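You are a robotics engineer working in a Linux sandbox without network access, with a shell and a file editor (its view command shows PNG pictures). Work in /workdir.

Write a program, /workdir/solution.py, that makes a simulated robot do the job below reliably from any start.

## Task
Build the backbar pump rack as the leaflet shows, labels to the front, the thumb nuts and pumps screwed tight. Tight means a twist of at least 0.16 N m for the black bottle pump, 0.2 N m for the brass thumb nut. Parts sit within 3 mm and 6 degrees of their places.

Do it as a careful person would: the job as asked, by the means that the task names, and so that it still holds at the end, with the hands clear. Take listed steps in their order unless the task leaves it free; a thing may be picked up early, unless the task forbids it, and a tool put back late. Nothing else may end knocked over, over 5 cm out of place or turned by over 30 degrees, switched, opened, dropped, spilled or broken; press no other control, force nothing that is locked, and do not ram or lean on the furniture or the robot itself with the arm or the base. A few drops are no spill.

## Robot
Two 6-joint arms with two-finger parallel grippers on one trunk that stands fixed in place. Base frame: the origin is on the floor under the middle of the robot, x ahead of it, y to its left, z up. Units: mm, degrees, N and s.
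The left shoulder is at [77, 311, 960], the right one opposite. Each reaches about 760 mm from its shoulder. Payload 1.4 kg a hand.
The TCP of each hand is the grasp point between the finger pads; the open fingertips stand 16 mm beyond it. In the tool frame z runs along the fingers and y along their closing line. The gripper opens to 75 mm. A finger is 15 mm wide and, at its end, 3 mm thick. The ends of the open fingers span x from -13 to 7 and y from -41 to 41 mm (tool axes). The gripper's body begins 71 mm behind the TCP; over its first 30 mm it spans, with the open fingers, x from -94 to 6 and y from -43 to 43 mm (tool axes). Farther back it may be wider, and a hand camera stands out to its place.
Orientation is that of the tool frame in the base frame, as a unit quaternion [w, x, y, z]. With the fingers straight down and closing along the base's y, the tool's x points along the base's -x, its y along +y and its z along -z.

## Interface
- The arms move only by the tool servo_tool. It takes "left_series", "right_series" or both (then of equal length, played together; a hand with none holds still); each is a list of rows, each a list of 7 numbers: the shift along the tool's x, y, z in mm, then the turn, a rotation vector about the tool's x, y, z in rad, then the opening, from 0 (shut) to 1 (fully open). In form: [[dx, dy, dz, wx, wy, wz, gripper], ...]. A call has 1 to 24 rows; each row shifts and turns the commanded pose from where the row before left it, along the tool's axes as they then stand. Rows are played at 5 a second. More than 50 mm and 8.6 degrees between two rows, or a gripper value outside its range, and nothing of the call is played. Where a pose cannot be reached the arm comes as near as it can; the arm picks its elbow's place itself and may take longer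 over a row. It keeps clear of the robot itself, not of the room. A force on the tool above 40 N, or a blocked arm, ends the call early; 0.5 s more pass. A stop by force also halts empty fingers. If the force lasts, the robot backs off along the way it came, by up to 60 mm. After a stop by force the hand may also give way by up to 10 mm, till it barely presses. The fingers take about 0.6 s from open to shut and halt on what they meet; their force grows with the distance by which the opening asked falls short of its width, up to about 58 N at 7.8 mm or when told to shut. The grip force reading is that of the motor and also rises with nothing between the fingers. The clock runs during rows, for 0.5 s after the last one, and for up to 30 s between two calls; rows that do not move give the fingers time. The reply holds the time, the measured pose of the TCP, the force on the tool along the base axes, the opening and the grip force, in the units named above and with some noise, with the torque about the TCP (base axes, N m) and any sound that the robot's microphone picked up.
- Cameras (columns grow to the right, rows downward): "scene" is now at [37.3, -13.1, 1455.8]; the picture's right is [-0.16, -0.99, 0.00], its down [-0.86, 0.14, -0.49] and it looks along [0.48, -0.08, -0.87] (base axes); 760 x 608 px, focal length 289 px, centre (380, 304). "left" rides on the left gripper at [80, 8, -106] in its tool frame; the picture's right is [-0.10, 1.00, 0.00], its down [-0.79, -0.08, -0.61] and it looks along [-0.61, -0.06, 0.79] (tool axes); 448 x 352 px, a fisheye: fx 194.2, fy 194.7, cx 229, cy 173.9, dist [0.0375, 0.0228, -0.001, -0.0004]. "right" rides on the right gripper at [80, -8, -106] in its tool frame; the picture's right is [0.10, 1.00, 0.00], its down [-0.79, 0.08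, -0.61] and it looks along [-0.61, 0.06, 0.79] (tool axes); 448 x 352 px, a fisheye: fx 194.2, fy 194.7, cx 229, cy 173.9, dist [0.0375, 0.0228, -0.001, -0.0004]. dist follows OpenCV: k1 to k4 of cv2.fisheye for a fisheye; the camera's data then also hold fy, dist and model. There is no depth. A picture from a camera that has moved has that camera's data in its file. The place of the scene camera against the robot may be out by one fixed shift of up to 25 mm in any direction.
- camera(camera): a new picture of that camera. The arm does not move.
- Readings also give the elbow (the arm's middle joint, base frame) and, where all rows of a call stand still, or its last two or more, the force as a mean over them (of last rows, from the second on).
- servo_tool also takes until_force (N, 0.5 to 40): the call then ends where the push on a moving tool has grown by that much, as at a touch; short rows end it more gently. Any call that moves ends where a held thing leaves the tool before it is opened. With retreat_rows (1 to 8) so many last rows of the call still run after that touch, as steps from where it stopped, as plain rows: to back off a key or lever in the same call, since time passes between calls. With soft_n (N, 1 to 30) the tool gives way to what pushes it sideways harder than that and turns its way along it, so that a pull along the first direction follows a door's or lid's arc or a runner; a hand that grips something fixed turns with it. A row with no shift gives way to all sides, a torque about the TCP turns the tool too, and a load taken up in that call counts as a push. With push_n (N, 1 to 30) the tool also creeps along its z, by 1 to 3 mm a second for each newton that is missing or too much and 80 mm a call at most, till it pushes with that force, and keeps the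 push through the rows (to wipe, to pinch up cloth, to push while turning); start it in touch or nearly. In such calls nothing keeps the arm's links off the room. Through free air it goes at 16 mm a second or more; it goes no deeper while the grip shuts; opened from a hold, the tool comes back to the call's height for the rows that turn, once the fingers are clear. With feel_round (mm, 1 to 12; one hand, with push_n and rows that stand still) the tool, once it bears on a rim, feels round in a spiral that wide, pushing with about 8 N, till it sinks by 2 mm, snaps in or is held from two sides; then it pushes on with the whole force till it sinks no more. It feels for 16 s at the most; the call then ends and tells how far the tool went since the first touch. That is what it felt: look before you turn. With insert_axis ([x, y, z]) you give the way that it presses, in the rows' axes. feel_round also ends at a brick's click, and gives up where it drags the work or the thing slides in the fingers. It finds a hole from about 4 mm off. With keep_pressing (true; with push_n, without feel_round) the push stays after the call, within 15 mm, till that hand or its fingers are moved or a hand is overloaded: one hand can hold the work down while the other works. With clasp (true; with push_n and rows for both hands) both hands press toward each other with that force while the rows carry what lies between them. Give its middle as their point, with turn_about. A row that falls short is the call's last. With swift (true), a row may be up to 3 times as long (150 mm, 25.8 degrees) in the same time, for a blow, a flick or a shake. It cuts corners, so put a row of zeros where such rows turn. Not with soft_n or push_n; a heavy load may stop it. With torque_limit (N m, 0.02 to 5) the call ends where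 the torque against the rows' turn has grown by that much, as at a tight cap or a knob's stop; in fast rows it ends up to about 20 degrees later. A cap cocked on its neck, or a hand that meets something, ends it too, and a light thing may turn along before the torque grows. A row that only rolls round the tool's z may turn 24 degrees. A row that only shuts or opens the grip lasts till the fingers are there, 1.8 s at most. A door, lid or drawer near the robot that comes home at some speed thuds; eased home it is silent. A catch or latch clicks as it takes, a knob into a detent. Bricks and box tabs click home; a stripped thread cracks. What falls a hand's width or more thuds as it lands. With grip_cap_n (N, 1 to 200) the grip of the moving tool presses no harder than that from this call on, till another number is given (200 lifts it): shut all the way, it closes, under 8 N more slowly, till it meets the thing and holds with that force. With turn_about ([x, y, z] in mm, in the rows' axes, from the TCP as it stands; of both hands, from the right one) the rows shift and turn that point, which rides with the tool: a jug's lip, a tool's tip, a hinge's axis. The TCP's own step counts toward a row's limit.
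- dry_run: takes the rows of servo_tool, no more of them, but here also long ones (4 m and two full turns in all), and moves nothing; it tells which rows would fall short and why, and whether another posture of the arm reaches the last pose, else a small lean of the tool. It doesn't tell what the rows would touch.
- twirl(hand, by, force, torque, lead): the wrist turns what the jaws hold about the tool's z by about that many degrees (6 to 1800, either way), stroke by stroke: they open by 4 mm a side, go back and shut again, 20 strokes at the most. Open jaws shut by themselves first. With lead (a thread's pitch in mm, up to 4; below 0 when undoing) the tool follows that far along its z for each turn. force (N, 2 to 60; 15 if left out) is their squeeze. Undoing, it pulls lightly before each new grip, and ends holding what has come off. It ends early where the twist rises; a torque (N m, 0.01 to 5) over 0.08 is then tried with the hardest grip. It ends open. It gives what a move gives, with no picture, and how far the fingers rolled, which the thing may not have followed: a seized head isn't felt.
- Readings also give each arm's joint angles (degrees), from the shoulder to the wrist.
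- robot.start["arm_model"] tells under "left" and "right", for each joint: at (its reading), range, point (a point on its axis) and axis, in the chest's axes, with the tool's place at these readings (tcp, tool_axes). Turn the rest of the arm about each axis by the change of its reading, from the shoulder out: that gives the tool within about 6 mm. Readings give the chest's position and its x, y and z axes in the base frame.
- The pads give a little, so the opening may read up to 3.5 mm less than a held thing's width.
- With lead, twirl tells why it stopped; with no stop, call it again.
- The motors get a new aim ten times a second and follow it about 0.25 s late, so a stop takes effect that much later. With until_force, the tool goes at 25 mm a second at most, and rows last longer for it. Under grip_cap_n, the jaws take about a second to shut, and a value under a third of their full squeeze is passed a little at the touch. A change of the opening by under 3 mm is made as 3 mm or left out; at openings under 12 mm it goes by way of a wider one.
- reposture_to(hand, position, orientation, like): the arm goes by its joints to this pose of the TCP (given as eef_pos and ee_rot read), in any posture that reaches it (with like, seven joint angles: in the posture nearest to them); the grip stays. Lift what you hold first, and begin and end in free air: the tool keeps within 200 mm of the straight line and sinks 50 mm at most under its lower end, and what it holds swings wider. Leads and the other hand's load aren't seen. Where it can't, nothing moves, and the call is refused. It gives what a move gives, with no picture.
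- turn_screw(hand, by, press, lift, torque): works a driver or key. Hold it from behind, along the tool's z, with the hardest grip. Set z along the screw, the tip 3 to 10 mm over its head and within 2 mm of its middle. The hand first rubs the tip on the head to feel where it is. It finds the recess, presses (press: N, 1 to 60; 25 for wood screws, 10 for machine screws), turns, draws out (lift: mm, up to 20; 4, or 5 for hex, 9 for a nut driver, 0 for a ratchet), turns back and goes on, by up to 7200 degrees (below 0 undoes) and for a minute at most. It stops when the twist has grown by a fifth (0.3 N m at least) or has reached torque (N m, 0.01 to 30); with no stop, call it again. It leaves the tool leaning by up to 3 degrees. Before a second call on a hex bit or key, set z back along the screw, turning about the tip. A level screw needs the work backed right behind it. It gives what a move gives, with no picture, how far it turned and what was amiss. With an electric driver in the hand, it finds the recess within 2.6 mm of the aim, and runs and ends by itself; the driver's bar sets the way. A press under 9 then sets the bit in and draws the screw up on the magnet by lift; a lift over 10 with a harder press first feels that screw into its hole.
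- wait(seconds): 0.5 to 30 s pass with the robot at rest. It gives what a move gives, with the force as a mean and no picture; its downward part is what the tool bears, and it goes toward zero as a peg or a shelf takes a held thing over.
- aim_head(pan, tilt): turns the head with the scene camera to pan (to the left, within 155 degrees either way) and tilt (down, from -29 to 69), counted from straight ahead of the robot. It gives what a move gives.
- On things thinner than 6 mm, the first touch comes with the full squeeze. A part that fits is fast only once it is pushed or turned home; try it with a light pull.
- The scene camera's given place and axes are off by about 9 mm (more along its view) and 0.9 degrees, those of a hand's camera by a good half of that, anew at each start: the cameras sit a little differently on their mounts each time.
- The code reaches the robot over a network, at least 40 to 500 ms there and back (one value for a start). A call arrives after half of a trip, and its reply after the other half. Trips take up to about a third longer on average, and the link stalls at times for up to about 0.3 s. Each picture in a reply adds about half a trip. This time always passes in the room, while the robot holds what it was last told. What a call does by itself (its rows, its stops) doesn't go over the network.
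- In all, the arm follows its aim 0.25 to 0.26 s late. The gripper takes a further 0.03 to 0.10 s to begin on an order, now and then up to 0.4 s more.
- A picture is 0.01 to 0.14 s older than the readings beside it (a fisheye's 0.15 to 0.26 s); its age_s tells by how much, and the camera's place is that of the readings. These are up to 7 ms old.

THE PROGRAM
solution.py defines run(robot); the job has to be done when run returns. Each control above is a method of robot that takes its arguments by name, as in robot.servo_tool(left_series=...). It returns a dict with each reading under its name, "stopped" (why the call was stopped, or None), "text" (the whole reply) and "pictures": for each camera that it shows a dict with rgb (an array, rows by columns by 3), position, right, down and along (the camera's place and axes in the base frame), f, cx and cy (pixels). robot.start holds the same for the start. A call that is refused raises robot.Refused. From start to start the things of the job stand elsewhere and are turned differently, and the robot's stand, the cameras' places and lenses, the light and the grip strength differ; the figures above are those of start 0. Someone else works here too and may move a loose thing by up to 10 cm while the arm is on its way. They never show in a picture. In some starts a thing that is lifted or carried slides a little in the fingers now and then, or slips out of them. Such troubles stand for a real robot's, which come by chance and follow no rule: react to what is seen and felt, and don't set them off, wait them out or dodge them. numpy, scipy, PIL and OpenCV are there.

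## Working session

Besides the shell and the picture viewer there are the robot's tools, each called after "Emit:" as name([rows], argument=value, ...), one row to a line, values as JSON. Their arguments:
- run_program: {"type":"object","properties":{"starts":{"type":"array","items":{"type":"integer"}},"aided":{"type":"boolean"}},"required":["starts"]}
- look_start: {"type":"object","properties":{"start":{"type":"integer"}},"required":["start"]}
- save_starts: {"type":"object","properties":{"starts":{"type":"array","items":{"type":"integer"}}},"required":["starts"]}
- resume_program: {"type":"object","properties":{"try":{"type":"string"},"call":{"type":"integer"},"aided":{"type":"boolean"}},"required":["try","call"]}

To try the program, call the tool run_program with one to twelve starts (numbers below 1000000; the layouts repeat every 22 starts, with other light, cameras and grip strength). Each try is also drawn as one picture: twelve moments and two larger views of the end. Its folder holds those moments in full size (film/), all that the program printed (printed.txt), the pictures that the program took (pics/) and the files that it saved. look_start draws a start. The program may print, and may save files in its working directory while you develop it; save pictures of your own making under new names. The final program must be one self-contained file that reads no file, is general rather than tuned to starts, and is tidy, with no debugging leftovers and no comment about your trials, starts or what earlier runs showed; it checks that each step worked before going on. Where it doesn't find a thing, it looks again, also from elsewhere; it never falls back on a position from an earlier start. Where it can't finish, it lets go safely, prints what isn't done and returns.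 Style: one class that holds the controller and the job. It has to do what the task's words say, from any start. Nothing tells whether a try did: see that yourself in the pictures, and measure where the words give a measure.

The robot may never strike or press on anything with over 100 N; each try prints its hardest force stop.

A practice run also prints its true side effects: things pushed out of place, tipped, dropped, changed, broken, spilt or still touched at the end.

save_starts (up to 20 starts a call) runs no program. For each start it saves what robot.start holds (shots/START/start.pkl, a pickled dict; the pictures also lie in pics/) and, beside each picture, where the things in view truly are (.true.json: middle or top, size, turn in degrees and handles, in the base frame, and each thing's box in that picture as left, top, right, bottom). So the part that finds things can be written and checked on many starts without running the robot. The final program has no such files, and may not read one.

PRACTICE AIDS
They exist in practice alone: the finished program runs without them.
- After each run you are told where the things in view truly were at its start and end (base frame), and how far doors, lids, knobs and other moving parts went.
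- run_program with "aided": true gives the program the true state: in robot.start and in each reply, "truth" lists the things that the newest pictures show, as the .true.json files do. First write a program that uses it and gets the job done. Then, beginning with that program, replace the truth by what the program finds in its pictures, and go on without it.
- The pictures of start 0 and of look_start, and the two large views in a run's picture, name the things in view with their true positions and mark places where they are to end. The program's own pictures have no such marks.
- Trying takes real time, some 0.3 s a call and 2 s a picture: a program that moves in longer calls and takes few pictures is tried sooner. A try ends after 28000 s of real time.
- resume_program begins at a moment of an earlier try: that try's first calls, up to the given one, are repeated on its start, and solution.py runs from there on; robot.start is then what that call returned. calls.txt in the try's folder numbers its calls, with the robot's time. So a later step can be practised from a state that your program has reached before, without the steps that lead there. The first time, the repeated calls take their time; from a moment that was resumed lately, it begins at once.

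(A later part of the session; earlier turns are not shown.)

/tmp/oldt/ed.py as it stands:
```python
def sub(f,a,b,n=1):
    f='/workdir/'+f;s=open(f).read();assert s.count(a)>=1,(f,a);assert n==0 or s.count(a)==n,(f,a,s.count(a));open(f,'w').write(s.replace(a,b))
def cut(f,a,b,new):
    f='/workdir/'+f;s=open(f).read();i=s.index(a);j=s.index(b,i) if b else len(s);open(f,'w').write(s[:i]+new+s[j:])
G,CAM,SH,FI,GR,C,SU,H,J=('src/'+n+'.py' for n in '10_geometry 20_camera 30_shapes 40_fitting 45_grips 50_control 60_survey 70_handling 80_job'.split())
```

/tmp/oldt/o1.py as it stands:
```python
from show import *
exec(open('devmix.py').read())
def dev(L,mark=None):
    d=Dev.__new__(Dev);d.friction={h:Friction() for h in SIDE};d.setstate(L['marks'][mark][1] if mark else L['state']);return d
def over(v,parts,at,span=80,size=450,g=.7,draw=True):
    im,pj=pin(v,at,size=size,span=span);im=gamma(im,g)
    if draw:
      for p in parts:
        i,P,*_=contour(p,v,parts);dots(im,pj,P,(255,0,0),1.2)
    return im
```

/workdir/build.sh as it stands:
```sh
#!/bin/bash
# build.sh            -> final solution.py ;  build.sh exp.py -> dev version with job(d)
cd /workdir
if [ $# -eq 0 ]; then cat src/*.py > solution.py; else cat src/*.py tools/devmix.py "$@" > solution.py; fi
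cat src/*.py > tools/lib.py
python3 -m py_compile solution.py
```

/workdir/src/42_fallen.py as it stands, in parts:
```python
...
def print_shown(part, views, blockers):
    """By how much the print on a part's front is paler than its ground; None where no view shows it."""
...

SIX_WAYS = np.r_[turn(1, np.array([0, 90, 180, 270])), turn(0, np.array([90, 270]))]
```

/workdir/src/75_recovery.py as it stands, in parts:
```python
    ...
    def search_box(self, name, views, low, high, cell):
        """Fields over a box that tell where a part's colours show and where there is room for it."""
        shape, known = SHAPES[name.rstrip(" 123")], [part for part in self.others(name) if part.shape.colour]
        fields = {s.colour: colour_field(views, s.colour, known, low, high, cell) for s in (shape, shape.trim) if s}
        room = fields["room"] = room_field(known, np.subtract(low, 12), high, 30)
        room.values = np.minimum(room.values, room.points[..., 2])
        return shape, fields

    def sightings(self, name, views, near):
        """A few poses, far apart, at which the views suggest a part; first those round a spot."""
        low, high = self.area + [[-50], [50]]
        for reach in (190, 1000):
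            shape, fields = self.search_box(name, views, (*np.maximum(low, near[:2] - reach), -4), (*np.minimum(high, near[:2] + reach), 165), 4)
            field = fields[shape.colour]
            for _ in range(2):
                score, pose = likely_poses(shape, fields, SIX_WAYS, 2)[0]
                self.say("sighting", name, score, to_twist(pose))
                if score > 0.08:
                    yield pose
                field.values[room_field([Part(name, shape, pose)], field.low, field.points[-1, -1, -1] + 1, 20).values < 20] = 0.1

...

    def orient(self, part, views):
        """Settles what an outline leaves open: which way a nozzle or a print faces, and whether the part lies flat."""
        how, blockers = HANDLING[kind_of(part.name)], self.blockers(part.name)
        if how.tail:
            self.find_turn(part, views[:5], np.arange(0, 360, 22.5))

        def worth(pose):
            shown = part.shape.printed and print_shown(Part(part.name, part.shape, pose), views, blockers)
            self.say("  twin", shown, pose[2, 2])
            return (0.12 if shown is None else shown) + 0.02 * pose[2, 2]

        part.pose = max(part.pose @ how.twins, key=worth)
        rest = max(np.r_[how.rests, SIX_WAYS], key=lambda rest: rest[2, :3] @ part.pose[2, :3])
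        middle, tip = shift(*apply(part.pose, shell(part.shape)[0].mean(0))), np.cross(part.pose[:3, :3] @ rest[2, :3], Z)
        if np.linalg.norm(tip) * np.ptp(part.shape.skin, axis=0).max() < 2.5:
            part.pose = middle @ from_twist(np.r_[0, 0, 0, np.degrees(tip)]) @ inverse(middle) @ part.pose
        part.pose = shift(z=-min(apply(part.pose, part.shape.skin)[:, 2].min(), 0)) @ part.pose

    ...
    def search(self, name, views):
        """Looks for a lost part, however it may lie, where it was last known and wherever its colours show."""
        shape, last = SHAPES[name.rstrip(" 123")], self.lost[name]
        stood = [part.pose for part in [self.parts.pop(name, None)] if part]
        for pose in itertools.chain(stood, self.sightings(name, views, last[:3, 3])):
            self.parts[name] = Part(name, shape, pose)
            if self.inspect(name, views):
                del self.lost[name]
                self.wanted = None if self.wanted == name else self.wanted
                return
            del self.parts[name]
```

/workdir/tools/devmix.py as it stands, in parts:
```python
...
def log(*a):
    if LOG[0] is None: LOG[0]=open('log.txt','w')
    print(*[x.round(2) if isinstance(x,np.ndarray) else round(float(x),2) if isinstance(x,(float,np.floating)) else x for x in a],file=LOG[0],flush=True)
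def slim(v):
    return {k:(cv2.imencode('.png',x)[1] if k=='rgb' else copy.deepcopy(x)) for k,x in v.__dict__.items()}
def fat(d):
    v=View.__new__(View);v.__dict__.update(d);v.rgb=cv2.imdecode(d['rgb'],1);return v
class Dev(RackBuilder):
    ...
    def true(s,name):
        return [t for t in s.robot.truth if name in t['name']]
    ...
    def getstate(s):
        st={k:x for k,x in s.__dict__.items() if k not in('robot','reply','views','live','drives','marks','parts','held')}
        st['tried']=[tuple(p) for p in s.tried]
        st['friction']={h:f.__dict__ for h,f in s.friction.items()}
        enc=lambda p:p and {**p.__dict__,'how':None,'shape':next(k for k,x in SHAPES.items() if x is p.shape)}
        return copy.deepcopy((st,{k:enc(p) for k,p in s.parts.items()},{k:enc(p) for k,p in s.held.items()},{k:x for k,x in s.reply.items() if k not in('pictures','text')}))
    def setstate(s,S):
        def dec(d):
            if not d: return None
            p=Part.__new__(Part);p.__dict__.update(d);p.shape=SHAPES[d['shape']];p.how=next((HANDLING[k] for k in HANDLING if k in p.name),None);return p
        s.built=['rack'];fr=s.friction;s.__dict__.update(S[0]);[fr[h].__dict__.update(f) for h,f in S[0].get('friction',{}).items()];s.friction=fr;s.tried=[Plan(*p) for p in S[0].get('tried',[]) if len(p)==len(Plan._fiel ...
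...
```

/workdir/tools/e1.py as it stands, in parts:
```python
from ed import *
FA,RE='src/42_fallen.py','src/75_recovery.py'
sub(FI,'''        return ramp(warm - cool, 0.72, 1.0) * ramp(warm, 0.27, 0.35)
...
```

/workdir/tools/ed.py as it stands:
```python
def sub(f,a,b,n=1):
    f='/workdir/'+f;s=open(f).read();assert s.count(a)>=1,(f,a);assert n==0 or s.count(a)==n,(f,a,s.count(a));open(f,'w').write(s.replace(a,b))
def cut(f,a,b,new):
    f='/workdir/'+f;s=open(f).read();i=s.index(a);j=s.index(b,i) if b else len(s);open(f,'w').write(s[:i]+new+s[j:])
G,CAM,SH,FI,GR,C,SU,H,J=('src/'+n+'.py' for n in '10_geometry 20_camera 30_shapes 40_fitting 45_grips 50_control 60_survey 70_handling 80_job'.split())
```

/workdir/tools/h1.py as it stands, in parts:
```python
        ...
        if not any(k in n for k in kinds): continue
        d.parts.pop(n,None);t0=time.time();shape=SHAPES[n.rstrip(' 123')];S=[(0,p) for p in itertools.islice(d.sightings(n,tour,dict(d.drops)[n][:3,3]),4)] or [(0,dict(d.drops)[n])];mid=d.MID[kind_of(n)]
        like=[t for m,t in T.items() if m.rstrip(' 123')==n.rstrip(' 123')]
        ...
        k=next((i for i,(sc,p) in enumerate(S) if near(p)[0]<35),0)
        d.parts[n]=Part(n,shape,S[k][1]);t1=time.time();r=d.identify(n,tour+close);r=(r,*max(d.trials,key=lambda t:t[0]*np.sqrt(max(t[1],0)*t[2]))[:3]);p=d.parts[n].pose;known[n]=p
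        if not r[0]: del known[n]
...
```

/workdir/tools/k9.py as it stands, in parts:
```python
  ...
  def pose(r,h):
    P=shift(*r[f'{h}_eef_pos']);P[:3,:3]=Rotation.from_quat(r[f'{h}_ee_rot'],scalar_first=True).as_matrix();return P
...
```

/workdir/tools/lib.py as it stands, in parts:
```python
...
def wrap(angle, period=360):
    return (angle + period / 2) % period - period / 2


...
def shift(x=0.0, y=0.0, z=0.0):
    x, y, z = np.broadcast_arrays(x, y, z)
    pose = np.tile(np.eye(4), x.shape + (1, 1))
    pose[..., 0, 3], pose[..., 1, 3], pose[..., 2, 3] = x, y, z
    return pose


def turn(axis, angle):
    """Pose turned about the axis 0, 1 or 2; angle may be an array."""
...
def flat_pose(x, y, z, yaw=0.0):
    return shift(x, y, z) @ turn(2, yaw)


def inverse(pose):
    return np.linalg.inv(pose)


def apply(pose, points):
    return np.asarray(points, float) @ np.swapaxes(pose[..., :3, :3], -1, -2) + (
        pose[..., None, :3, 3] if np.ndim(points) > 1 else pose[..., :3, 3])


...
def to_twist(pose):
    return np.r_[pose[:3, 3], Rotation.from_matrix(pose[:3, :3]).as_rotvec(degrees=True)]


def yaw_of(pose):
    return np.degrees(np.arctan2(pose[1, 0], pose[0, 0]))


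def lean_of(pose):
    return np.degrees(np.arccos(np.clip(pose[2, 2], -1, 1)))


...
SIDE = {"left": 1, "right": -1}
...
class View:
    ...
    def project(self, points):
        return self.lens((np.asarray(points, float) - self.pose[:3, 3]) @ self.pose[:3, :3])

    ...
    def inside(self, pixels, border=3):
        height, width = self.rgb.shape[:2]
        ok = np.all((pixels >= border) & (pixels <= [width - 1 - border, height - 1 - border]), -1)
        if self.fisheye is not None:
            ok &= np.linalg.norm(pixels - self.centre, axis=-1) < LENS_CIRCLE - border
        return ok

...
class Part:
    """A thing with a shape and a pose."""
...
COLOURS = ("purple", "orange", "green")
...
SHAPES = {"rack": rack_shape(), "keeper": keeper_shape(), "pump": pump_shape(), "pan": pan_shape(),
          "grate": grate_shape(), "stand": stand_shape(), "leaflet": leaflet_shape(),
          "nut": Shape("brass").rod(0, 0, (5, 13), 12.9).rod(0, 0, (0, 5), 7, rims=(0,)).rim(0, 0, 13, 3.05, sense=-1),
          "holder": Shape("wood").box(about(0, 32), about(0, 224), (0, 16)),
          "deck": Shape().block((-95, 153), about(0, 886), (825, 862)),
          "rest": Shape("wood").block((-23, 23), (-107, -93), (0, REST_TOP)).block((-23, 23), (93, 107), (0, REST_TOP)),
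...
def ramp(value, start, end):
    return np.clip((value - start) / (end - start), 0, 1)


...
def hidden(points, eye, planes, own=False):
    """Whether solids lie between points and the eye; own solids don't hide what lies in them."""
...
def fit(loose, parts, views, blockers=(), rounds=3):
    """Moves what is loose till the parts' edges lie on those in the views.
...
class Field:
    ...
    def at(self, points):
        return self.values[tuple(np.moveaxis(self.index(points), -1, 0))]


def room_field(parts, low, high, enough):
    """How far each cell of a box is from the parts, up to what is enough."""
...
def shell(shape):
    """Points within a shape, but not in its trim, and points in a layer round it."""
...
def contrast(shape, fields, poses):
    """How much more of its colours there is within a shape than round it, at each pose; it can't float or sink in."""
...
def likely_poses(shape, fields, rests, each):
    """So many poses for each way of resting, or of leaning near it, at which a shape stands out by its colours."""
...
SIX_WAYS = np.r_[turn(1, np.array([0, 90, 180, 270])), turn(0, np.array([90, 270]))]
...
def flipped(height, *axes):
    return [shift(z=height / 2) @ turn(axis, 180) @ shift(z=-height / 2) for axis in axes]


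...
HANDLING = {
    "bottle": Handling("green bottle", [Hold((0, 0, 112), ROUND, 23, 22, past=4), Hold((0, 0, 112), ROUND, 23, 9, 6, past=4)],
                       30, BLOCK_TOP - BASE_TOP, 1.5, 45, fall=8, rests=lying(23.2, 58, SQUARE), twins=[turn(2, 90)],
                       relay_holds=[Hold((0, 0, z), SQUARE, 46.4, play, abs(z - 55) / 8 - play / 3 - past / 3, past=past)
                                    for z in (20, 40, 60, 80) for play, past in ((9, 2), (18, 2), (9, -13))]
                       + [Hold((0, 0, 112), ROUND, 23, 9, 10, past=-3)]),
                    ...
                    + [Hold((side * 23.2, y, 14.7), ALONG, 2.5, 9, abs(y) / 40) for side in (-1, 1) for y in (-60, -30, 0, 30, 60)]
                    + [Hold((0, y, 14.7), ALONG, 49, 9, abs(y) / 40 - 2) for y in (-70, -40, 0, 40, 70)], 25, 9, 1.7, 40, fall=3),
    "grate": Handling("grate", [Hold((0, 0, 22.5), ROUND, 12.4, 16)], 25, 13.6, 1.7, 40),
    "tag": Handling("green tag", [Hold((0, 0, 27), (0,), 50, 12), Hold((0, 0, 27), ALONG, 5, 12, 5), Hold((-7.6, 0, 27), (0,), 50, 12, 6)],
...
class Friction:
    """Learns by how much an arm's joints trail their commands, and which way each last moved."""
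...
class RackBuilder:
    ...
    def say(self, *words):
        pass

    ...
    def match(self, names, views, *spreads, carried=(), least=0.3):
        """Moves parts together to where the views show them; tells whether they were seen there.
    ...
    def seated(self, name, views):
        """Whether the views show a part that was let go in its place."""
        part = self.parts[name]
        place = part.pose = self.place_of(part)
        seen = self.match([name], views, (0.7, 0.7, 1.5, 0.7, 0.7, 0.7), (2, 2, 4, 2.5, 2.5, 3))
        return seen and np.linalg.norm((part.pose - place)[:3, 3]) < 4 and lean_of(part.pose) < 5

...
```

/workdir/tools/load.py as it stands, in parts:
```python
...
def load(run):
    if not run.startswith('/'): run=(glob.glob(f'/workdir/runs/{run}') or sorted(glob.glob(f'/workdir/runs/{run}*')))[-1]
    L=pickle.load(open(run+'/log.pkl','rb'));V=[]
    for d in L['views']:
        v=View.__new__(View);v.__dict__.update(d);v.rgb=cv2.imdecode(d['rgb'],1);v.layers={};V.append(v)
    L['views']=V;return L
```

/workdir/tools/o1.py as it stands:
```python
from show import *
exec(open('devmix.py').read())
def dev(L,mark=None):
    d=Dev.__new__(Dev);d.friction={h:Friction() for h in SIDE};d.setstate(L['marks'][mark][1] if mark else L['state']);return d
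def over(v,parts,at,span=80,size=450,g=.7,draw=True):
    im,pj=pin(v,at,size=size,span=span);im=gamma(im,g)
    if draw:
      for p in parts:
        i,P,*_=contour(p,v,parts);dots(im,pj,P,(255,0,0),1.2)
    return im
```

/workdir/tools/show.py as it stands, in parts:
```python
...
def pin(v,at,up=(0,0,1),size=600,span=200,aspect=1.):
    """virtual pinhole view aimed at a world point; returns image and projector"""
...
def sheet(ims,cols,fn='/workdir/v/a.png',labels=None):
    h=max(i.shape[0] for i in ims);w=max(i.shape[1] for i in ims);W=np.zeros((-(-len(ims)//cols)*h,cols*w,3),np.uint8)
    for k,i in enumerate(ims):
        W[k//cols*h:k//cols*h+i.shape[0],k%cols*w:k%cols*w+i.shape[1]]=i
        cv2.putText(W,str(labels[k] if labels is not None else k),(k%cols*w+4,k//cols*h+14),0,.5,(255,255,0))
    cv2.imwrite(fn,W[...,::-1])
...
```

View /workdir/v/h6.png

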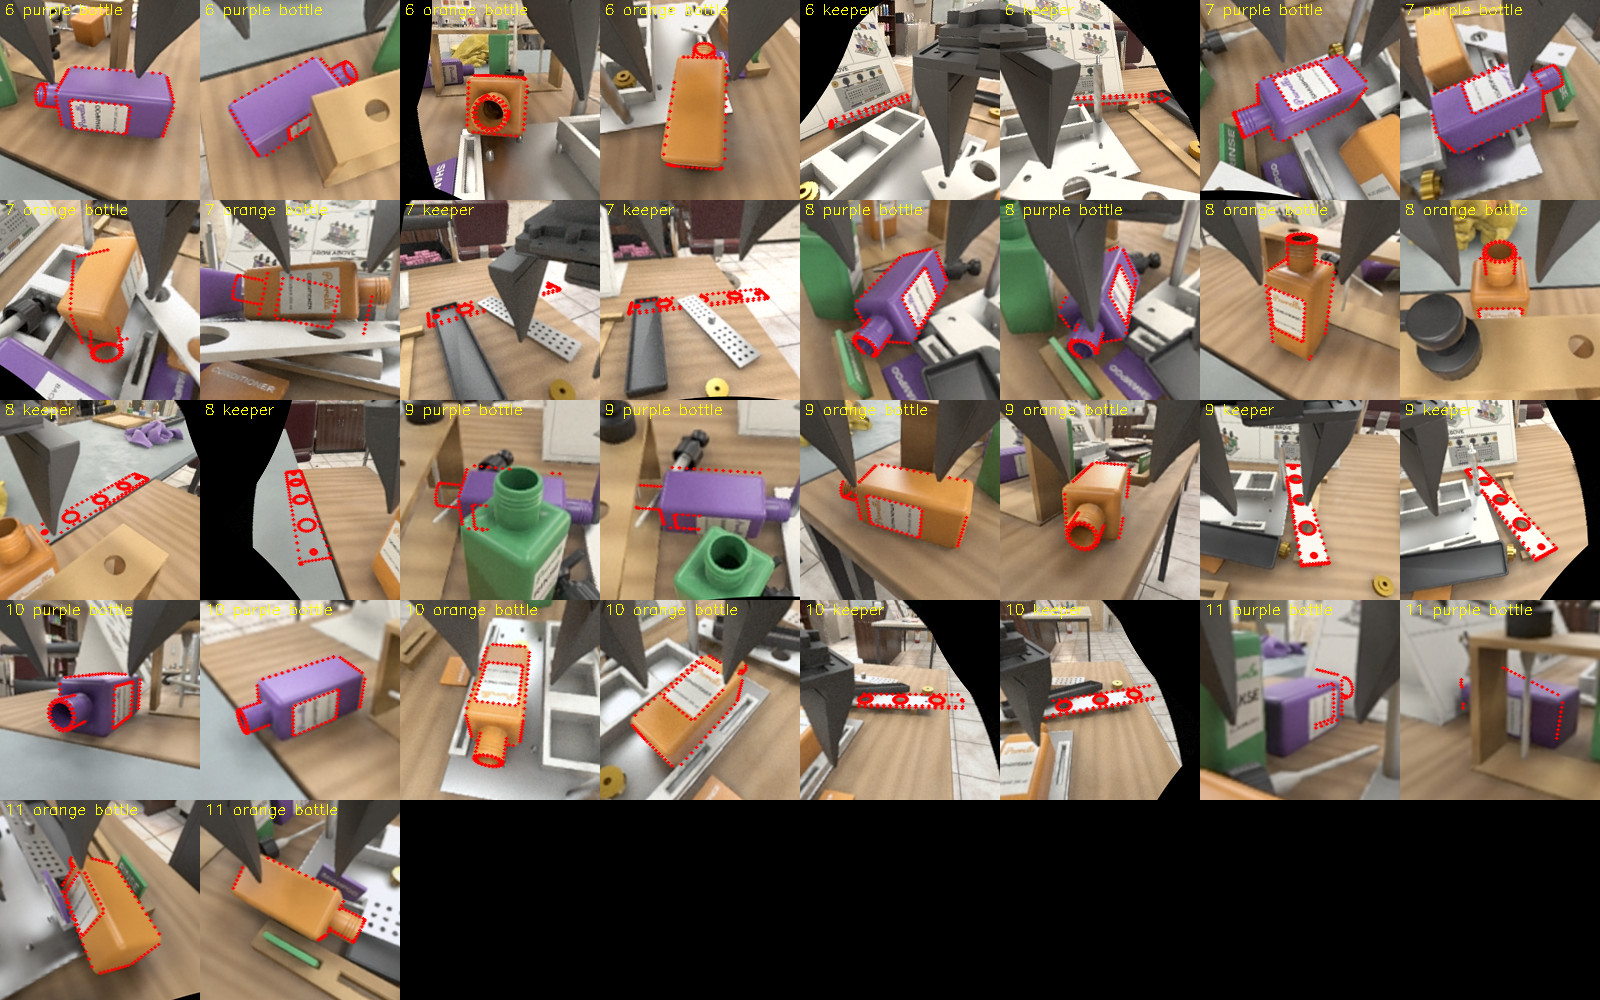

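```bash
cd /workdir/tools; cat > h2.py <<'E'
"""h2.py STARTS kinds: wide edge fits near the drop point"""
from o1 import *
import time
kinds=sys.argv[2].split(',')
for s in sys.argv[1].split(','):
    L=load(f'037_start{s}');M=L['marks'];d=dev(L,'toured');d.say=lambda *w:None
    names=[k[5:] for k in M if k.startswith('seen')];T={n:M['seen '+n][2]['truth'] for n in names}
    if not any(k in names for k in kinds): continue
    tour=[v for v in L['views'] if M['dropped'][0]<v.call<=M['toured'][0]];close=[v for v in L['views'] if v.call>M['toured'][0]]
    d.match(['rack'],tour,(3,3,1,.1,.1,1));d.match(['holder'],tour,(5,5,.5,0,0,4))
    rk=[t for v in L['views'] for t in v.truth if 'pump rack' in t['name']];B=d.parts['rack'].pose@inverse(flat_pose(*(np.array(rk[-1]['centre'])-61*Z),rk[-1]['yaw']+90)) if rk else d.base['left']
    try: known=pickle.load(open(f'../v/h1_{s}.pkl','rb'))
    except Exception: known={}
    for n in names:
        d.parts.pop(n,None)
        if n in known and n!='keeper': d.parts[n]=Part(n,SHAPES[n.rstrip(' 123')],known[n])
    for n in kinds:
        if n not in names: continue
        d.parts.pop(n,None);last=dict(d.drops)[n];t=T[n];true=B@flat_pose(*t['centre'],t['yaw']+90)
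        print(s,n,'moved',(true-last)[:2,3].round(),'z',true[2,3].round(),'turned',round(wrap(yaw_of(true)-yaw_of(last),180)),'tilt',t['tilt'])
        pickle.dump((d.getstate(),[slim(v) for v in tour],[slim(v) for v in close],last,true,t['tilt']),open(f'../v/h2_{s}_{n}.pkl','wb'))
E
OMP_NUM_THREADS=1 python3 h2.py 1,2,3,4,5,6,7,8,9,10,11 keeper,pan,grate
```

```text
Traceback (most recent call last):
  File "/workdir/tools/h2.py", line 6, in <module>
    L=load(f'037_start{s}');M=L['marks'];d=dev(L,'toured');d.say=lambda *w:None
  File "/workdir/tools/load.py", line 6, in load
    L=pickle.load(open(run+'/log.pkl','rb'));V=[]
EOFError: Ran out of input
```

```bash
cd /workdir/tools; ls ../v/h1_*; for i in 0 1 2 3 4 5; do python3 -c "
import pickle
try: pickle.load(open('../runs/037_start$i/log.pkl','rb'));print($i,'ok')
except Exception as e: print($i,e)"; done; OMP_NUM_THREADS=1 python3 h2.py 4,5,6,7,8,9,10,11 keeper,pan,grate
```

```text
../v/h1_10.pkl
../v/h1_11.pkl
../v/h1_4.pkl
../v/h1_6.pkl
../v/h1_7.pkl
../v/h1_8.pkl
../v/h1_9.pkl
0 Ran out of input
1 Ran out of input
2 Ran out of input
3 Ran out of input
4 ok
5 ok
4 keeper moved [-4. -5.] z 21.0 turned 4 tilt 8Traceback (most recent call last):
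  File "/workdir/tools/h2.py", line 21, in <module>
    pickle.dump((d.getstate(),[slim(v) for v in tour],[slim(v) for v in close],last,true,t['tilt']),open(f'../v/h2_{s}_{n}.pkl','wb'))
    ~~~~~~~~~~~^^^^^^^^^^^^^^^^^^^^^^^^^^^^^^^^^^^^^^^^^^^^^^^^^^^^^^^^^^^^^^^^^^^^^^^^^^^^^^^^^^^^^^^^^^^^^^^^^^^^^^^^^^^^^^^^^^^^^^^
_pickle.PicklingError: Can't pickle <function <lambda> at 0x7f6ee8fd1580>: attribute lookup <lambda> on __main__ failed
```

```bash
cd /workdir/tools; sed -i 's/d.say=lambda \*w:None/Dev.say=lambda *w:None/' h2.py;  OMP_NUM_THREADS=1 python3 h2.py 4,5,6,7,8,9,10,11 keeper,pan,grate
```

```text
4 keeper moved [-4. -5.] z 21.0 turned 4 tilt 8
4 grate moved [-3. -0.] z 12.0 turned 0 tilt 0
5 pan moved [ 17. -72.] z 8.0 turned -38 tilt 0
5 grate moved [  56. -202.] z 12.0 turned -48 tilt 0
6 keeper moved [-76.  12.] z 20.0 turned 24 tilt 3
6 grate moved [55. -7.] z 13.0 turned 9 tilt 146
7 keeper moved [-13. -10.] z 26.0 turned 6 tilt 8
7 grate moved [ -6. -40.] z 12.0 turned -8 tilt 0
8 keeper moved [-18. -10.] z 23.0 turned -2 tilt 3
8 pan moved [-58. -12.] z 22.0 turned -18 tilt 17
9 keeper moved [37. -8.] z 12.0 turned -7 tilt 171
9 pan moved [-38. -14.] z 21.0 turned -8 tilt 17
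10 keeper moved [-3. -9.] z 16.0 turned -5 tilt 0
10 pan moved [  3. -25.] z 25.0 turned -18 tilt 15
11 pan moved [-65. -39.] z 8.0 turned -1 tilt 0
11 grate moved [ -8. -19.] z 24.0 turned 0 tilt 20
```

```bash
cd /workdir/tools; cat > h3.py <<'E'
"""h3.py FILES: wide edge fits near the drop point"""
from o1 import *
import time,glob
Dev.say=lambda *w:None
def trace(d,name,views,last,N,NV,SP):
    shape,blockers,random=SHAPES[name],d.blockers(name),np.random.default_rng(0)
    views=sorted((v for v in views if v.inside(v.project(last[:3,3]*[1,1,0]),30) and not hidden(last[None,:3,3]*[1,1,0],v.pose[:3,3],v.blind)[0]),key=lambda v:np.linalg.norm(v.pose[:3,3]-last[:3,3]*[1,1,0]))[:NV]
    out=[]
    for x,y,yaw in random.normal(size=(N,3))*[35,25,12]:
        p=Part(name,shape,shift(x,y)@flat_pose(*last[:2,3],12,yaw_of(last)+yaw))
        (share,),(count,),_=fit([([p],p.pose,SP)],[p],views,blockers,2)
        out.append((share*np.sqrt(count),p))
    out.sort(key=lambda o:-o[0]);res=[]
    for _,p in out[:10]:
        for k in (.5,.2):
            (share,),(count,),_=fit([([p],p.pose,np.array(SP)*k)],[p],views,blockers,2)
        res.append((share*np.sqrt(count),share,p.pose))
    return sorted(res,key=lambda o:-o[0]),len(views)
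for f in sorted(glob.glob('../v/h2_*_%s.pkl'%sys.argv[1])):
    S,tour,close,last,true,tilt=pickle.load(open(f,'rb'));name=f.split('_')[-1][:-4]
    d=Dev.__new__(Dev);d.friction={h:Friction() for h in SIDE};d.setstate(S);tour=[fat(v) for v in tour];t=time.time()
    res,nv=trace(d,name,tour,last,int(sys.argv[2]),int(sys.argv[3]),eval(sys.argv[4]))
    print(f[8:],nv,' '.join('%.1f/%.2f/%d'%(a,b,np.linalg.norm(apply(p,d.MID[name])-true[:3,3])) for a,b,p in res[:6]),'%.0fs'%(time.time()-t),flush=True)
E
export OMP_NUM_THREADS=1; (python3 h3.py keeper 50 6 '[14,20,7,3,3,4]' > ../v/a.txt &) ; python3 h3.py keeper 50 3 '[14,20,7,3,3,4]'; sleep 25; cat ../v/a.txt
```

```text
10_keeper.pkl 3 11.9/0.66/0 11.9/0.66/0 11.9/0.66/0 11.8/0.66/0 11.8/0.66/0 11.8/0.66/0 3s
4_keeper.pkl 3 12.2/0.64/1 12.2/0.64/1 12.2/0.64/1 12.1/0.64/1 12.1/0.63/1 12.0/0.63/1 4s
6_keeper.pkl 3 14.7/0.80/2 14.7/0.79/2 14.6/0.79/2 7.8/0.49/70 4.3/0.34/69 3.4/0.30/2 3s
7_keeper.pkl 3 18.8/0.85/1 18.7/0.85/1 18.7/0.85/1 18.7/0.85/1 18.7/0.85/1 18.7/0.85/1 4s
8_keeper.pkl 3 16.3/0.82/0 16.3/0.82/0 16.3/0.82/0 16.3/0.82/0 16.3/0.82/0 16.3/0.82/0 3s
9_keeper.pkl 3 19.6/0.92/1 19.6/0.92/1 19.6/0.92/1 19.6/0.92/1 19.6/0.92/1 19.5/0.92/1 3s
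10_keeper.pkl 6 17.2/0.67/0 17.2/0.67/0 17.2/0.67/0 17.2/0.67/0 17.2/0.66/0 17.2/0.66/0 6s
4_keeper.pkl 6 19.7/0.70/1 19.7/0.70/1 19.7/0.70/1 19.6/0.70/1 19.6/0.70/1 19.6/0.70/1 6s
6_keeper.pkl 6 21.8/0.81/2 11.2/0.49/69 11.0/0.48/70 5.1/0.31/34 5.0/0.30/2 4.7/0.30/70 5s
7_keeper.pkl 6 24.2/0.80/0 24.2/0.80/0 24.1/0.80/0 24.1/0.80/0 24.1/0.80/0 24.1/0.80/0 6s
8_keeper.pkl 6 22.6/0.79/0 22.6/0.79/0 22.5/0.79/0 22.5/0.79/0 22.5/0.79/0 22.5/0.79/0 5s
9_keeper.pkl 6 24.5/0.85/0 24.4/0.85/0 24.4/0.85/0 24.4/0.84/0 24.4/0.84/0 24.4/0.84/0 5s
```

```bash
cd /workdir/tools; sed -i 's/\[35,25,12\]/[45,45,20]/' h3.py; export OMP_NUM_THREADS=1; (python3 h3.py pan 200 4 '[14,20,7,4,5,5]' > ../v/a.txt &) ; python3 h3.py grate 200 4 '[14,20,7,4,5,5]'; python3 h3.py keeper 200 4 '[14,20,7,4,5,5]';  cat ../v/a.txt
```

```text
11_grate.pkl 4 10.5/0.70/1 10.5/0.70/1 10.4/0.70/1 7.8/0.59/5 7.7/0.58/5 7.1/0.54/3 8s
4_grate.pkl 4 13.9/0.83/1 13.9/0.83/1 13.9/0.83/1 13.9/0.83/1 13.9/0.83/1 13.9/0.83/1 9s
5_grate.pkl 4 6.9/0.52/150 6.8/0.54/144 6.7/0.51/144 6.6/0.51/175 6.5/0.51/175 6.5/0.50/144 8s
6_grate.pkl 4 6.3/0.50/108 5.1/0.44/16 4.9/0.41/54 4.8/0.43/64 4.7/0.42/44 4.6/0.42/21 7s
7_grate.pkl 4 13.3/0.80/0 13.3/0.80/0 13.3/0.80/0 13.3/0.80/0 13.3/0.80/0 13.3/0.80/0 7s
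10_keeper.pkl 4 13.8/0.66/0 13.8/0.66/0 13.8/0.66/0 13.8/0.66/0 13.8/0.65/0 13.7/0.65/0 11s
4_keeper.pkl 4 15.4/0.68/1 15.4/0.68/1 15.4/0.68/1 15.4/0.68/1 15.4/0.68/1 15.4/0.68/1 12s
6_keeper.pkl 4 18.8/0.84/2 18.8/0.84/2 18.8/0.84/2 18.8/0.84/2 18.7/0.84/2 18.7/0.84/2 11s
7_keeper.pkl 4 21.4/0.84/1 21.4/0.84/1 21.4/0.84/1 21.4/0.84/1 21.4/0.84/1 21.4/0.84/1 12s
8_keeper.pkl 4 18.6/0.80/0 18.6/0.80/0 18.6/0.80/0 18.6/0.80/0 18.6/0.80/0 18.6/0.80/0 11s
9_keeper.pkl 4 19.8/0.84/0 19.8/0.84/0 19.8/0.84/0 19.8/0.84/0 19.8/0.84/0 19.8/0.84/0 11s
10_pan.pkl 4 11.5/0.81/1 11.4/0.81/1 11.4/0.81/1 11.4/0.81/1 11.4/0.81/1 11.4/0.81/1 7s
11_pan.pkl 4 7.3/0.79/14 7.0/0.77/14 7.0/0.77/14 7.0/0.77/14 6.9/0.76/14 6.9/0.76/14 6s
5_pan.pkl 4 9.0/0.85/2 8.7/0.83/1 8.7/0.83/1 8.6/0.82/1 6.5/0.58/10 6.3/0.67/14 6s
8_pan.pkl 4 9.1/0.71/0 9.1/0.71/0 9.1/0.71/0 9.1/0.71/0 9.0/0.71/0 9.0/0.71/0 7s
9_pan.pkl 4 10.6/0.76/2 10.6/0.76/2 10.5/0.76/2 10.5/0.75/2 10.4/0.75/2 10.4/0.75/2 6s
```

```bash
cd /workdir/tools; python3 - <<'E'
from ed import *
R='src/75_recovery.py'
cut(R,"    def sightings(","    def orient(",'''    def trace(self, name, views, last):
        """The pose round a last one at which a long, flat part has most of its edges in the views, and what share."""
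        shape, blockers, spot, trials = SHAPES[name], self.blockers(name), last[:3, 3] * [1, 1, 0], []
        views = sorted((v for v in views if v.inside(v.project(spot), 30) and not hidden(spot[None], v.pose[:3, 3], v.blind)[0]),
                       key=lambda view: np.linalg.norm(view.pose[:3, 3] - spot))[:4]
        for x, y, yaw in np.random.default_rng(0).normal(size=(200, 3)) * [45, 45, 20]:
            part = Part(name, shape, shift(x, y) @ flat_pose(*spot[:2], 12, yaw_of(last) + yaw))
            for spread, rounds in (((14, 20, 7, 4, 5, 5), 2), ((3, 4, 2, 1, 1, 1), 1)):
                (share,), (count,), _ = fit([([part], part.pose, spread)], [part], views, blockers, rounds)
            trials.append((share * np.sqrt(count), part.pose, share))
        return max(trials, key=lambda trial: trial[0])[1:]

    def sightings(self, name, views, last):
        """A few poses, far apart, at which the views suggest a part; first those round its last pose."""
        (low, high), near = self.area + [[-50], [50]], last[:2, 3]
        if name in ("keeper", "pan", "grate"):
            pose, share = self.trace(name, views, last)
            if share > 0.55:
                yield pose
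        for reach in (190, 1000):
            shape, fields = self.search_box(name, views, (*np.maximum(low, near - reach), -4), (*np.minimum(high, near + reach), 165), 4)
            field = fields[shape.colour]
            for _ in range(2):
                score, pose = likely_poses(shape, fields, SIX_WAYS, 2)[0]
                self.say("sighting", name, score, to_twist(pose))
                if score > 0.08:
                    yield pose
                field.values[room_field([Part(name, shape, pose)], field.low, field.points[-1, -1, -1] + 1, 20).values < 20] = 0.1

    def identify(self, name, views):
        """Finds how a part lies near where it is thought to be; tells whether the views bear that out."""
        part, blockers = self.parts[name], self.blockers(name)
        inner, planes = shell(part.shape)[0], np.concatenate([p.planes() for p in blockers])
        spot, size = apply(part.pose, inner.mean(0)), np.linalg.norm(part.shape.skin - inner.mean(0), axis=1).max()

        def flaws(view):
            covered = hidden(apply(part.pose, inner), view.pose[:3, 3], np.r_[planes, view.blind], own=True).mean()
            return abs(np.log(np.linalg.norm(view.pose[:3, 3] - spot) / (1.5 * size + 70))) + 2 * covered

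        views = sorted((view for view in views if view.inside(view.project(spot))), key=flaws)[:9]
        shape, fields = self.search_box(name, views, np.maximum(spot - size - 20, (-1e3, -1e3, -2)), spot + size + 20, 2 + (size > 60))
        swing, pivot = 140 / np.hypot(*np.ptp(shape.skin, axis=0)[[[1, 0, 0], [2, 2, 1]]]), shift(*shape.bounds[0].mean(0))

        def trial(pose):
            pieces = [Part(name, s, pose) for s in (shape, shape.trim) if s]
            for spread in (2.5, 1):
                loose = (pieces, pieces[0].pose @ shift(*inner.mean(0)), spread * np.r_[1, 1, 1, swing])
                share, count, _ = fit([loose], pieces, views[:5], blockers, 2)
            share, score = share @ count / max(count.sum(), 10), contrast(shape, fields, pieces[0].pose[None])[0]
            return share * np.sqrt(count.sum() * (max(score, 0) + 0.1)), share, score, pieces[0].pose

        def ranked(poses):
            return sorted(map(trial, poses), key=lambda found: -found[0])

        self.first = trials = ranked([part.pose] + [pose for _, pose in likely_poses(shape, fields, SIX_WAYS, 3)[:12]])
        alike = pivot @ turn(0, np.array([0, 180]))[:, None] @ turn(2, np.array([0, 90])) @ inverse(pivot)
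        self.trials = trials = ranked(pose for found in trials[:3] for pose in found[3] @ alike.reshape(-1, 4, 4))
        _, share, score, pose = trials[0]
        self.say("identified", name, share, score, to_twist(pose))
        if share > 0.6 or share > 0.33 + size / 1500 and score > 0.1:
            part.pose = pose
            self.orient(part, views)
            return True
        return False

''')
sub(R,"self.sightings(name, views, last[:3, 3])","self.sightings(name, views, last)")
s=open('h1.py').read()
s=s.replace("dict(d.drops)[n][:3,3])","dict(d.drops)[n])").replace("*max(d.trials,key=lambda t:t[0]*np.sqrt(max(t[1],0)*t[2]))[:3])","*d.trials[0][:3],d.first[0][0])")
open('h1.py','w').write(s)
E
cd ..; ./build.sh; cd tools; export OMP_NUM_THREADS=1; rm ../v/h4.png ../v/h8.png ../v/h6.png; (timeout 900 python3 h1.py 4,5,6,7 > ../v/h_a.txt 2>&1 &); timeout 570 python3 h1.py 8,9,10,11 ; cat ../v/h_a.txt
```

```text
== 8 [-170.01 -433.16  156.27  385.04]
purple bottle  27 61 27 62 -> [1.   7.32 0.58 0.54 7.27] err 1 tilt 90 est 90 z 1.6 9+3s
orange bottle  6 94 3 97 -> [1.   6.97 0.57 0.49 6.9 ] err 2 tilt 0 est 1 z 0.0 9+4s
pan            1 320 3 2 -> [1.   7.1  0.69 0.4  7.05] err 2 tilt 17 est 163 z 1.7 17+4s
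keeper         1 320 82 65 -> [1.   9.08 0.86 0.05 9.06] err 1 tilt 3 est 3 z 15.3 22+4s
pump 3         12 150 12 88 -> [ 1.   11.38  0.63  0.85 11.26] err 2 tilt 89 est 89 z 0.7 19+8s
pump 2         47 112 41 123 -> [0.   2.87 0.29 0.47 2.86] err 47 tilt 96 est 128 z 1.4 19+6s
purple tag     5 60 5 60 -> [1.   4.32 0.6  0.54 4.36] err 3 tilt 90 est 93 z 1.2 9+3s
orange tag     60 304 302 -> [ 0.    0.09  0.09 -0.01  0.05] err 60 tilt 90 est 110 z 17.0 11+3s
nut 1          177 142 356 175 -> [ 0.    0.93  0.33 -0.05  0.55] err 177 tilt 0 est 127 z 8.1 10+4s
nut 2          79 46 356 175 -> [0.   0.29 0.12 0.09 0.21] err 79 tilt 0 est 155 z 18.8 11+4s
== 9 [-188.83 -430.07  120.21  391.47]
purple bottle  13 70 5 70 -> [1.   5.61 0.6  0.44 3.23] err 2 tilt 90 est 90 z 0.0 10+3s
orange bottle  3 96 4 57 -> [1.   6.02 0.54 0.48 5.73] err 2 tilt 90 est 90 z 0.2 10+4s
pan            2 280 5 5 -> [1.   6.29 0.66 0.39 6.17] err 2 tilt 17 est 16 z 2.9 19+3s
keeper         1 31 207 13 -> [ 1.   12.58  0.73  0.42 12.38] err 2 tilt 171 est 10 z 0.0 26+5s
pump 3         10 8 7 12 -> [ 1.   12.14  0.71  0.68 11.81] err 2 tilt 89 est 89 z 0.0 18+7s
pump 2         7 44 8 51 -> [1.   8.87 0.59 0.72 8.88] err 3 tilt 91 est 92 z 0.8 18+8s
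purple tag     5 165 3 167 -> [1.   5.04 0.68 0.47 5.03] err 1 tilt 90 est 90 z 0.3 10+3s
orange tag     20 96 26 388 -> [1.   2.2  0.4  0.31 2.04] err 18 tilt 90 est 20 z -0.0 11+4s
nut 2          4 6 5 4 -> [1.   4.81 0.48 0.71 4.81] err 2 tilt 90 est 82 z 0.0 11+3s
nut 1          4 10 4 434 -> [1.   6.1  0.59 0.61 6.09] err 2 tilt 180 est 180 z 1.4 11+4s
== 10 [-200.06 -424.01  255.71  328.13]
purple bottle  30 64 32 60 -> [1.   7.57 0.59 0.47 7.51] err 2 tilt 90 est 90 z 0.2 10+4s
orange bottle  23 48 23 45 -> [1.   7.26 0.6  0.43 7.3 ] err 1 tilt 85 est 85 z 8.1 11+4s
pan            1 5 70 3 -> [1.   6.89 0.67 0.44 6.87] err 2 tilt 15 est 17 z 0.0 18+4s
keeper         0 260 269 220 -> [1.   8.94 0.77 0.27 8.92] err 1 tilt 0 est 0 z 13.3 27+5s
pump 3         3 12 4 7 -> [1.   8.39 0.54 0.89 8.32] err 2 tilt 103 est 104 z 0.0 20+7s
pump 1         7 151 10 345 -> [1.   6.79 0.47 0.7  6.77] err 8 tilt 101 est 101 z 0.0 20+8s
purple tag     2 200 2 576 -> [1.   6.72 0.59 0.67 6.75] err 1 tilt 0 est 0 z 15.2 11+4s
orange tag     22 138 26 337 -> [1.   5.54 0.82 0.21 5.55] err 1 tilt 90 est 90 z 0.0 12+4s
nut 1          366 455 366 6 -> [1.   9.27 0.76 0.71 9.35] err 1 tilt 0 est 0 z -0.0 11+4s
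== 11 [-179.1  -408.35  221.31  362.2 ]
purple bottle  10 98 16 105 -> [1.   5.43 0.6  0.33 5.1 ] err 1 tilt 90 est 91 z 0.4 10+4s
== 4 [-187.27 -415.57  116.57  404.18]
purple bottle  20 69 18 62 -> [1.   7.55 0.54 0.54 7.53] err 3 tilt 90 est 91 z 0.9 9+4s
orange bottle  27 72 28 73 -> [0.   1.22 0.23 0.36 1.09] err 27 tilt 107 est 72 z -17.0 10+4s
keeper         1 58 360 245 -> [ 1.   10.66  0.85  0.11 10.68] err 2 tilt 8 est 7 z 6.7 26+5s
grate          2 9 109 10 -> [ 1.   11.24  0.78  0.52 11.15] err 0 tilt 0 est 0 z 0.0 19+4s
pump 3         10 104 20 103 -> [1.   8.5  0.58 0.47 7.77] err 3 tilt 77 est 76 z 0.0 20+8s
pump 1         71 41 70 44 -> [1.   2.98 0.41 0.29 2.95] err 14 tilt 83 est 77 z 0.0 17+7s
purple tag     17 158 16 158 -> [1.   3.02 0.61 0.27 3.05] err 2 tilt 90 est 90 z 0.0 10+4s
orange tag     180 221 246 179 -> [0.   1.34 0.23 0.42 1.29] err 180 tilt 0 est 114 z 27.5 10+4s
nut 1          104 172 5 270 -> [1.   8.29 0.68 0.72 8.17] err 1 tilt 0 est 0 z 0.0 10+4s
nut 2          170 11 3 270 -> [1.   4.14 0.74 0.07 4.1 ] err 1 tilt 0 est 0 z 0.0 11+4s
== 5 [-199.55 -438.47  207.31  382.87]
purple bottle  20 188 24 172 -> [0.   2.19 0.33 0.52 1.61] err 20 tilt 101 est 86 z 1.6 10+4s
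orange bottle  330 34 34 331 -> [1.   2.56 0.38 0.22 1.01] err 2 tilt 90 est 91 z 0.7 10+4s
pan            1 10 51 25 -> [1.   7.83 0.84 0.44 7.83] err 1 tilt 0 est 1 z 0.0 18+3s
grate          150 123 106 17 -> [1.   4.6  0.66 0.35 4.61] err 20 tilt 0 est 180 z 0.0 21+4s
pump 3         9 87 6 81 -> [ 1.   10.05  0.63  0.45 10.19] err 1 tilt 99 est 99 z 4.5 19+8s
pump 2         8 30 2 395 -> [1.   6.76 0.53 0.47 6.74] err 2 tilt 83 est 82 z 20.6 19+8s
purple tag     3 199 203 147 -> [1.   5.86 0.55 0.69 5.82] err 1 tilt 0 est 0 z 16.6 10+4s
orange tag     3 3 344 -> [1.   7.72 0.74 0.54 7.76] err 1 tilt 0 est 0 z -0.0 11+4s
nut 1          187 112 582 114 -> [0.   1.09 0.3  0.13 1.09] err 187 tilt 180 est 80 z 11.2 10+4s
== 6 [-193.11 -385.89  208.8   394.77]
purple bottle  7 76 7 74 -> [1.   6.34 0.56 0.51 6.36] err 1 tilt 90 est 91 z 0.3 10+4s
orange bottle  5 77 5 59 -> [1.   6.15 0.54 0.44 5.91] err 2 tilt 77 est 77 z 0.0 11+4s
keeper         2 212 39 221 -> [ 1.   15.42  0.82  0.41 15.39] err 2 tilt 3 est 3 z 12.3 27+5s
grate          113 23 309 14 -> [1.   4.65 0.53 0.45 4.45] err 17 tilt 146 est 36 z 0.0 21+4s
pump 3         12 13 11 11 -> [1.   8.51 0.56 0.71 8.27] err 11 tilt 89 est 91 z 0.0 19+8s
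pump 2         13 22 14 21 -> [1.   9.75 0.6  0.71 9.79] err 2 tilt 180 est 180 z 0.6 20+8s
purple tag     3 2 484 -> [1.   3.99 0.55 0.43 5.09] err 3 tilt 71 est 85 z 6.2 11+4s
orange tag     2 120 4 350 -> [1.   8.04 0.77 0.55 8.05] err 1 tilt 0 est 0 z -0.0 11+4s
nut 1          280 249 6 281 -> [1.   9.19 0.73 0.71 9.3 ] err 2 tilt 0 est 0 z 0.3 11+4s
nut 2          12 109 280 249 -> [1.   3.93 0.73 0.05 4.  ] err 2 tilt 0 est 0 z 0.2 11+4s
rm: cannot remove '../v/h8.png': No such file or directory
```

```bash
cd /workdir/tools; python3 - <<'E'
from ed import *
R='src/75_recovery.py'
sub(R,'''            return share * np.sqrt(count.sum() * (max(score, 0) + 0.1)), share, score, pieces[0].pose''',
'''            above_table = ramp(apply(pieces[0].pose, shape.skin)[:, 2].min(), -12, -4)
            return above_table * share * np.sqrt(count.sum() * (max(score, 0) + 0.1)), share, score, pieces[0].pose''')
sub(GR,"25, 9, 1.7, 40, fall=3),","25, 9, 1.7, 40,\n                    fall=3, twins=flipped(15.6, 1)),")
sub(H,'''        return seen and np.linalg.norm((part.pose - place)[:3, 3]) < 4 and lean_of(part.pose) < 5''',
'''        shown = part.shape.printed and print_shown(part, views, self.blockers(name))
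        self.say("print", shown)
        return seen and np.linalg.norm((part.pose - place)[:3, 3]) < 4 and lean_of(part.pose) < 5 and (shown is None or shown > PALE)''')
sub(R,"(0.12 if shown is None else shown)","(PALE if shown is None else shown)")
sub('src/42_fallen.py',"SIX_WAYS = ","PALE = 0.12  # parts a face with a print from a plain one\nSIX_WAYS = ")
E
cd ..; ./build.sh; cd tools; cat > t3.py <<'E'
from o1 import *
import glob
Dev.say=lambda *w:None
for r in sys.argv[1:]:
    L=load(r);M=L['marks'];out=[]
    for k in (0,1,2,11,12,13):
        m=f'step {k+1}'
        if k==13 and len(L['state'][0]['built'])<15 or k<13 and m not in M: continue
        d=dev(L,m if k<13 else None);n=d.built[-1];v=[v for v in L['views'] if k==13 or v.call<=M[m][0]][-1];p=d.parts[n]
        if not p.shape.printed: continue
        s=print_shown(p,[v],d.blockers(n));out.append(n[0]+n.split()[1][0]+' '+('None' if s is None else '%.2f'%s))
    d=dev(L,'surveyed');V=L['views'][:18];o2=[]
    for c in COLOURS:
        p=d.parts[c+' bottle'];f=lambda q:print_shown(Part('',p.shape,q),V,d.blockers(p.name))
        o2.append('/'.join('--' if s is None else '%.2f'%s for s in map(f,p.pose@turn(2,np.array([0,180,90,270])))))
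    for c in COLOURS:
        p=d.parts[c+' tag'];f=lambda q:print_shown(Part('',p.shape,q),V,d.blockers(p.name))
        o2.append('/'.join('--' if s is None else '%.2f'%s for s in map(f,p.pose@HANDLING['tag'].twins)))
    print(r,out,o2,flush=True)
E
export OMP_NUM_THREADS=1; python3 t3.py 036_start2{2,3,5,7,9} 036_start3{4,7,9} 036_start40
```

```text
036_start22 ['pb 0.39', 'ob 0.73', 'gb 0.48', 'pt 0.64', 'ot 0.76', 'gt 0.47'] ['1.11/--/0.11/0.10', '1.33/--/0.07/--', '0.69/0.91/--/0.14', '0.33/-0.58/--/--', '0.27/-0.79/--/--', '0.34/-0.72/--/--']
036_start23 ['pb None', 'ob 0.62', 'gb None', 'pt 0.66', 'ot 0.80', 'gt 0.58'] ['1.18/1.08/0.14/--', '--/1.39/--/0.13', '0.94/--/--/0.18', '0.15/-0.42/-0.37/0.34', '0.02/-0.49/-0.46/0.36', '0.20/-0.47/--/--']Traceback (most recent call last):
  File "/workdir/tools/t3.py", line 12, in <module>
    d=dev(L,'surveyed');V=L['views'][:18];o2=[]
  File "/workdir/tools/o1.py", line 4, in dev
    d=Dev.__new__(Dev);d.friction={h:Friction() for h in SIDE};d.setstate(L['marks'][mark][1] if mark else L['state']);return d
                                                                          ~~~~~~~~~~^^^^^^
KeyError: 'surveyed'
```

```bash
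cd /workdir/tools; cat > t4.py <<'E'
from o1 import *
Dev.say=lambda *w:None
ims=[]
for r in sys.argv[1:]:
    L=load(r);d=dev(L,'surveyed');p=d.parts['orange tag'];at=apply(p.pose,[0,0,20])
    V=[v for v in L['views'] if v.call<L['marks']['step 11'][0] and v.inside(v.project(at),20) and not hidden(at[None],v.pose[:3,3],np.r_[v.blind,d.parts['rack'].planes()])[0]]
    for sg in (1,-1):
        W=sorted(V,key=lambda v:-sg*((v.pose[:3,3]-at)@p.pose[:3,0])/np.linalg.norm(v.pose[:3,3]-at)**2)[:2]
        ims+=[pin(v,at,size=300,span=200)[0] for v in W]
sheet(ims,4)
E
rm ../v/a.png; python3 t4.py 036_start23 036_start22
```

```text
(no output)
```

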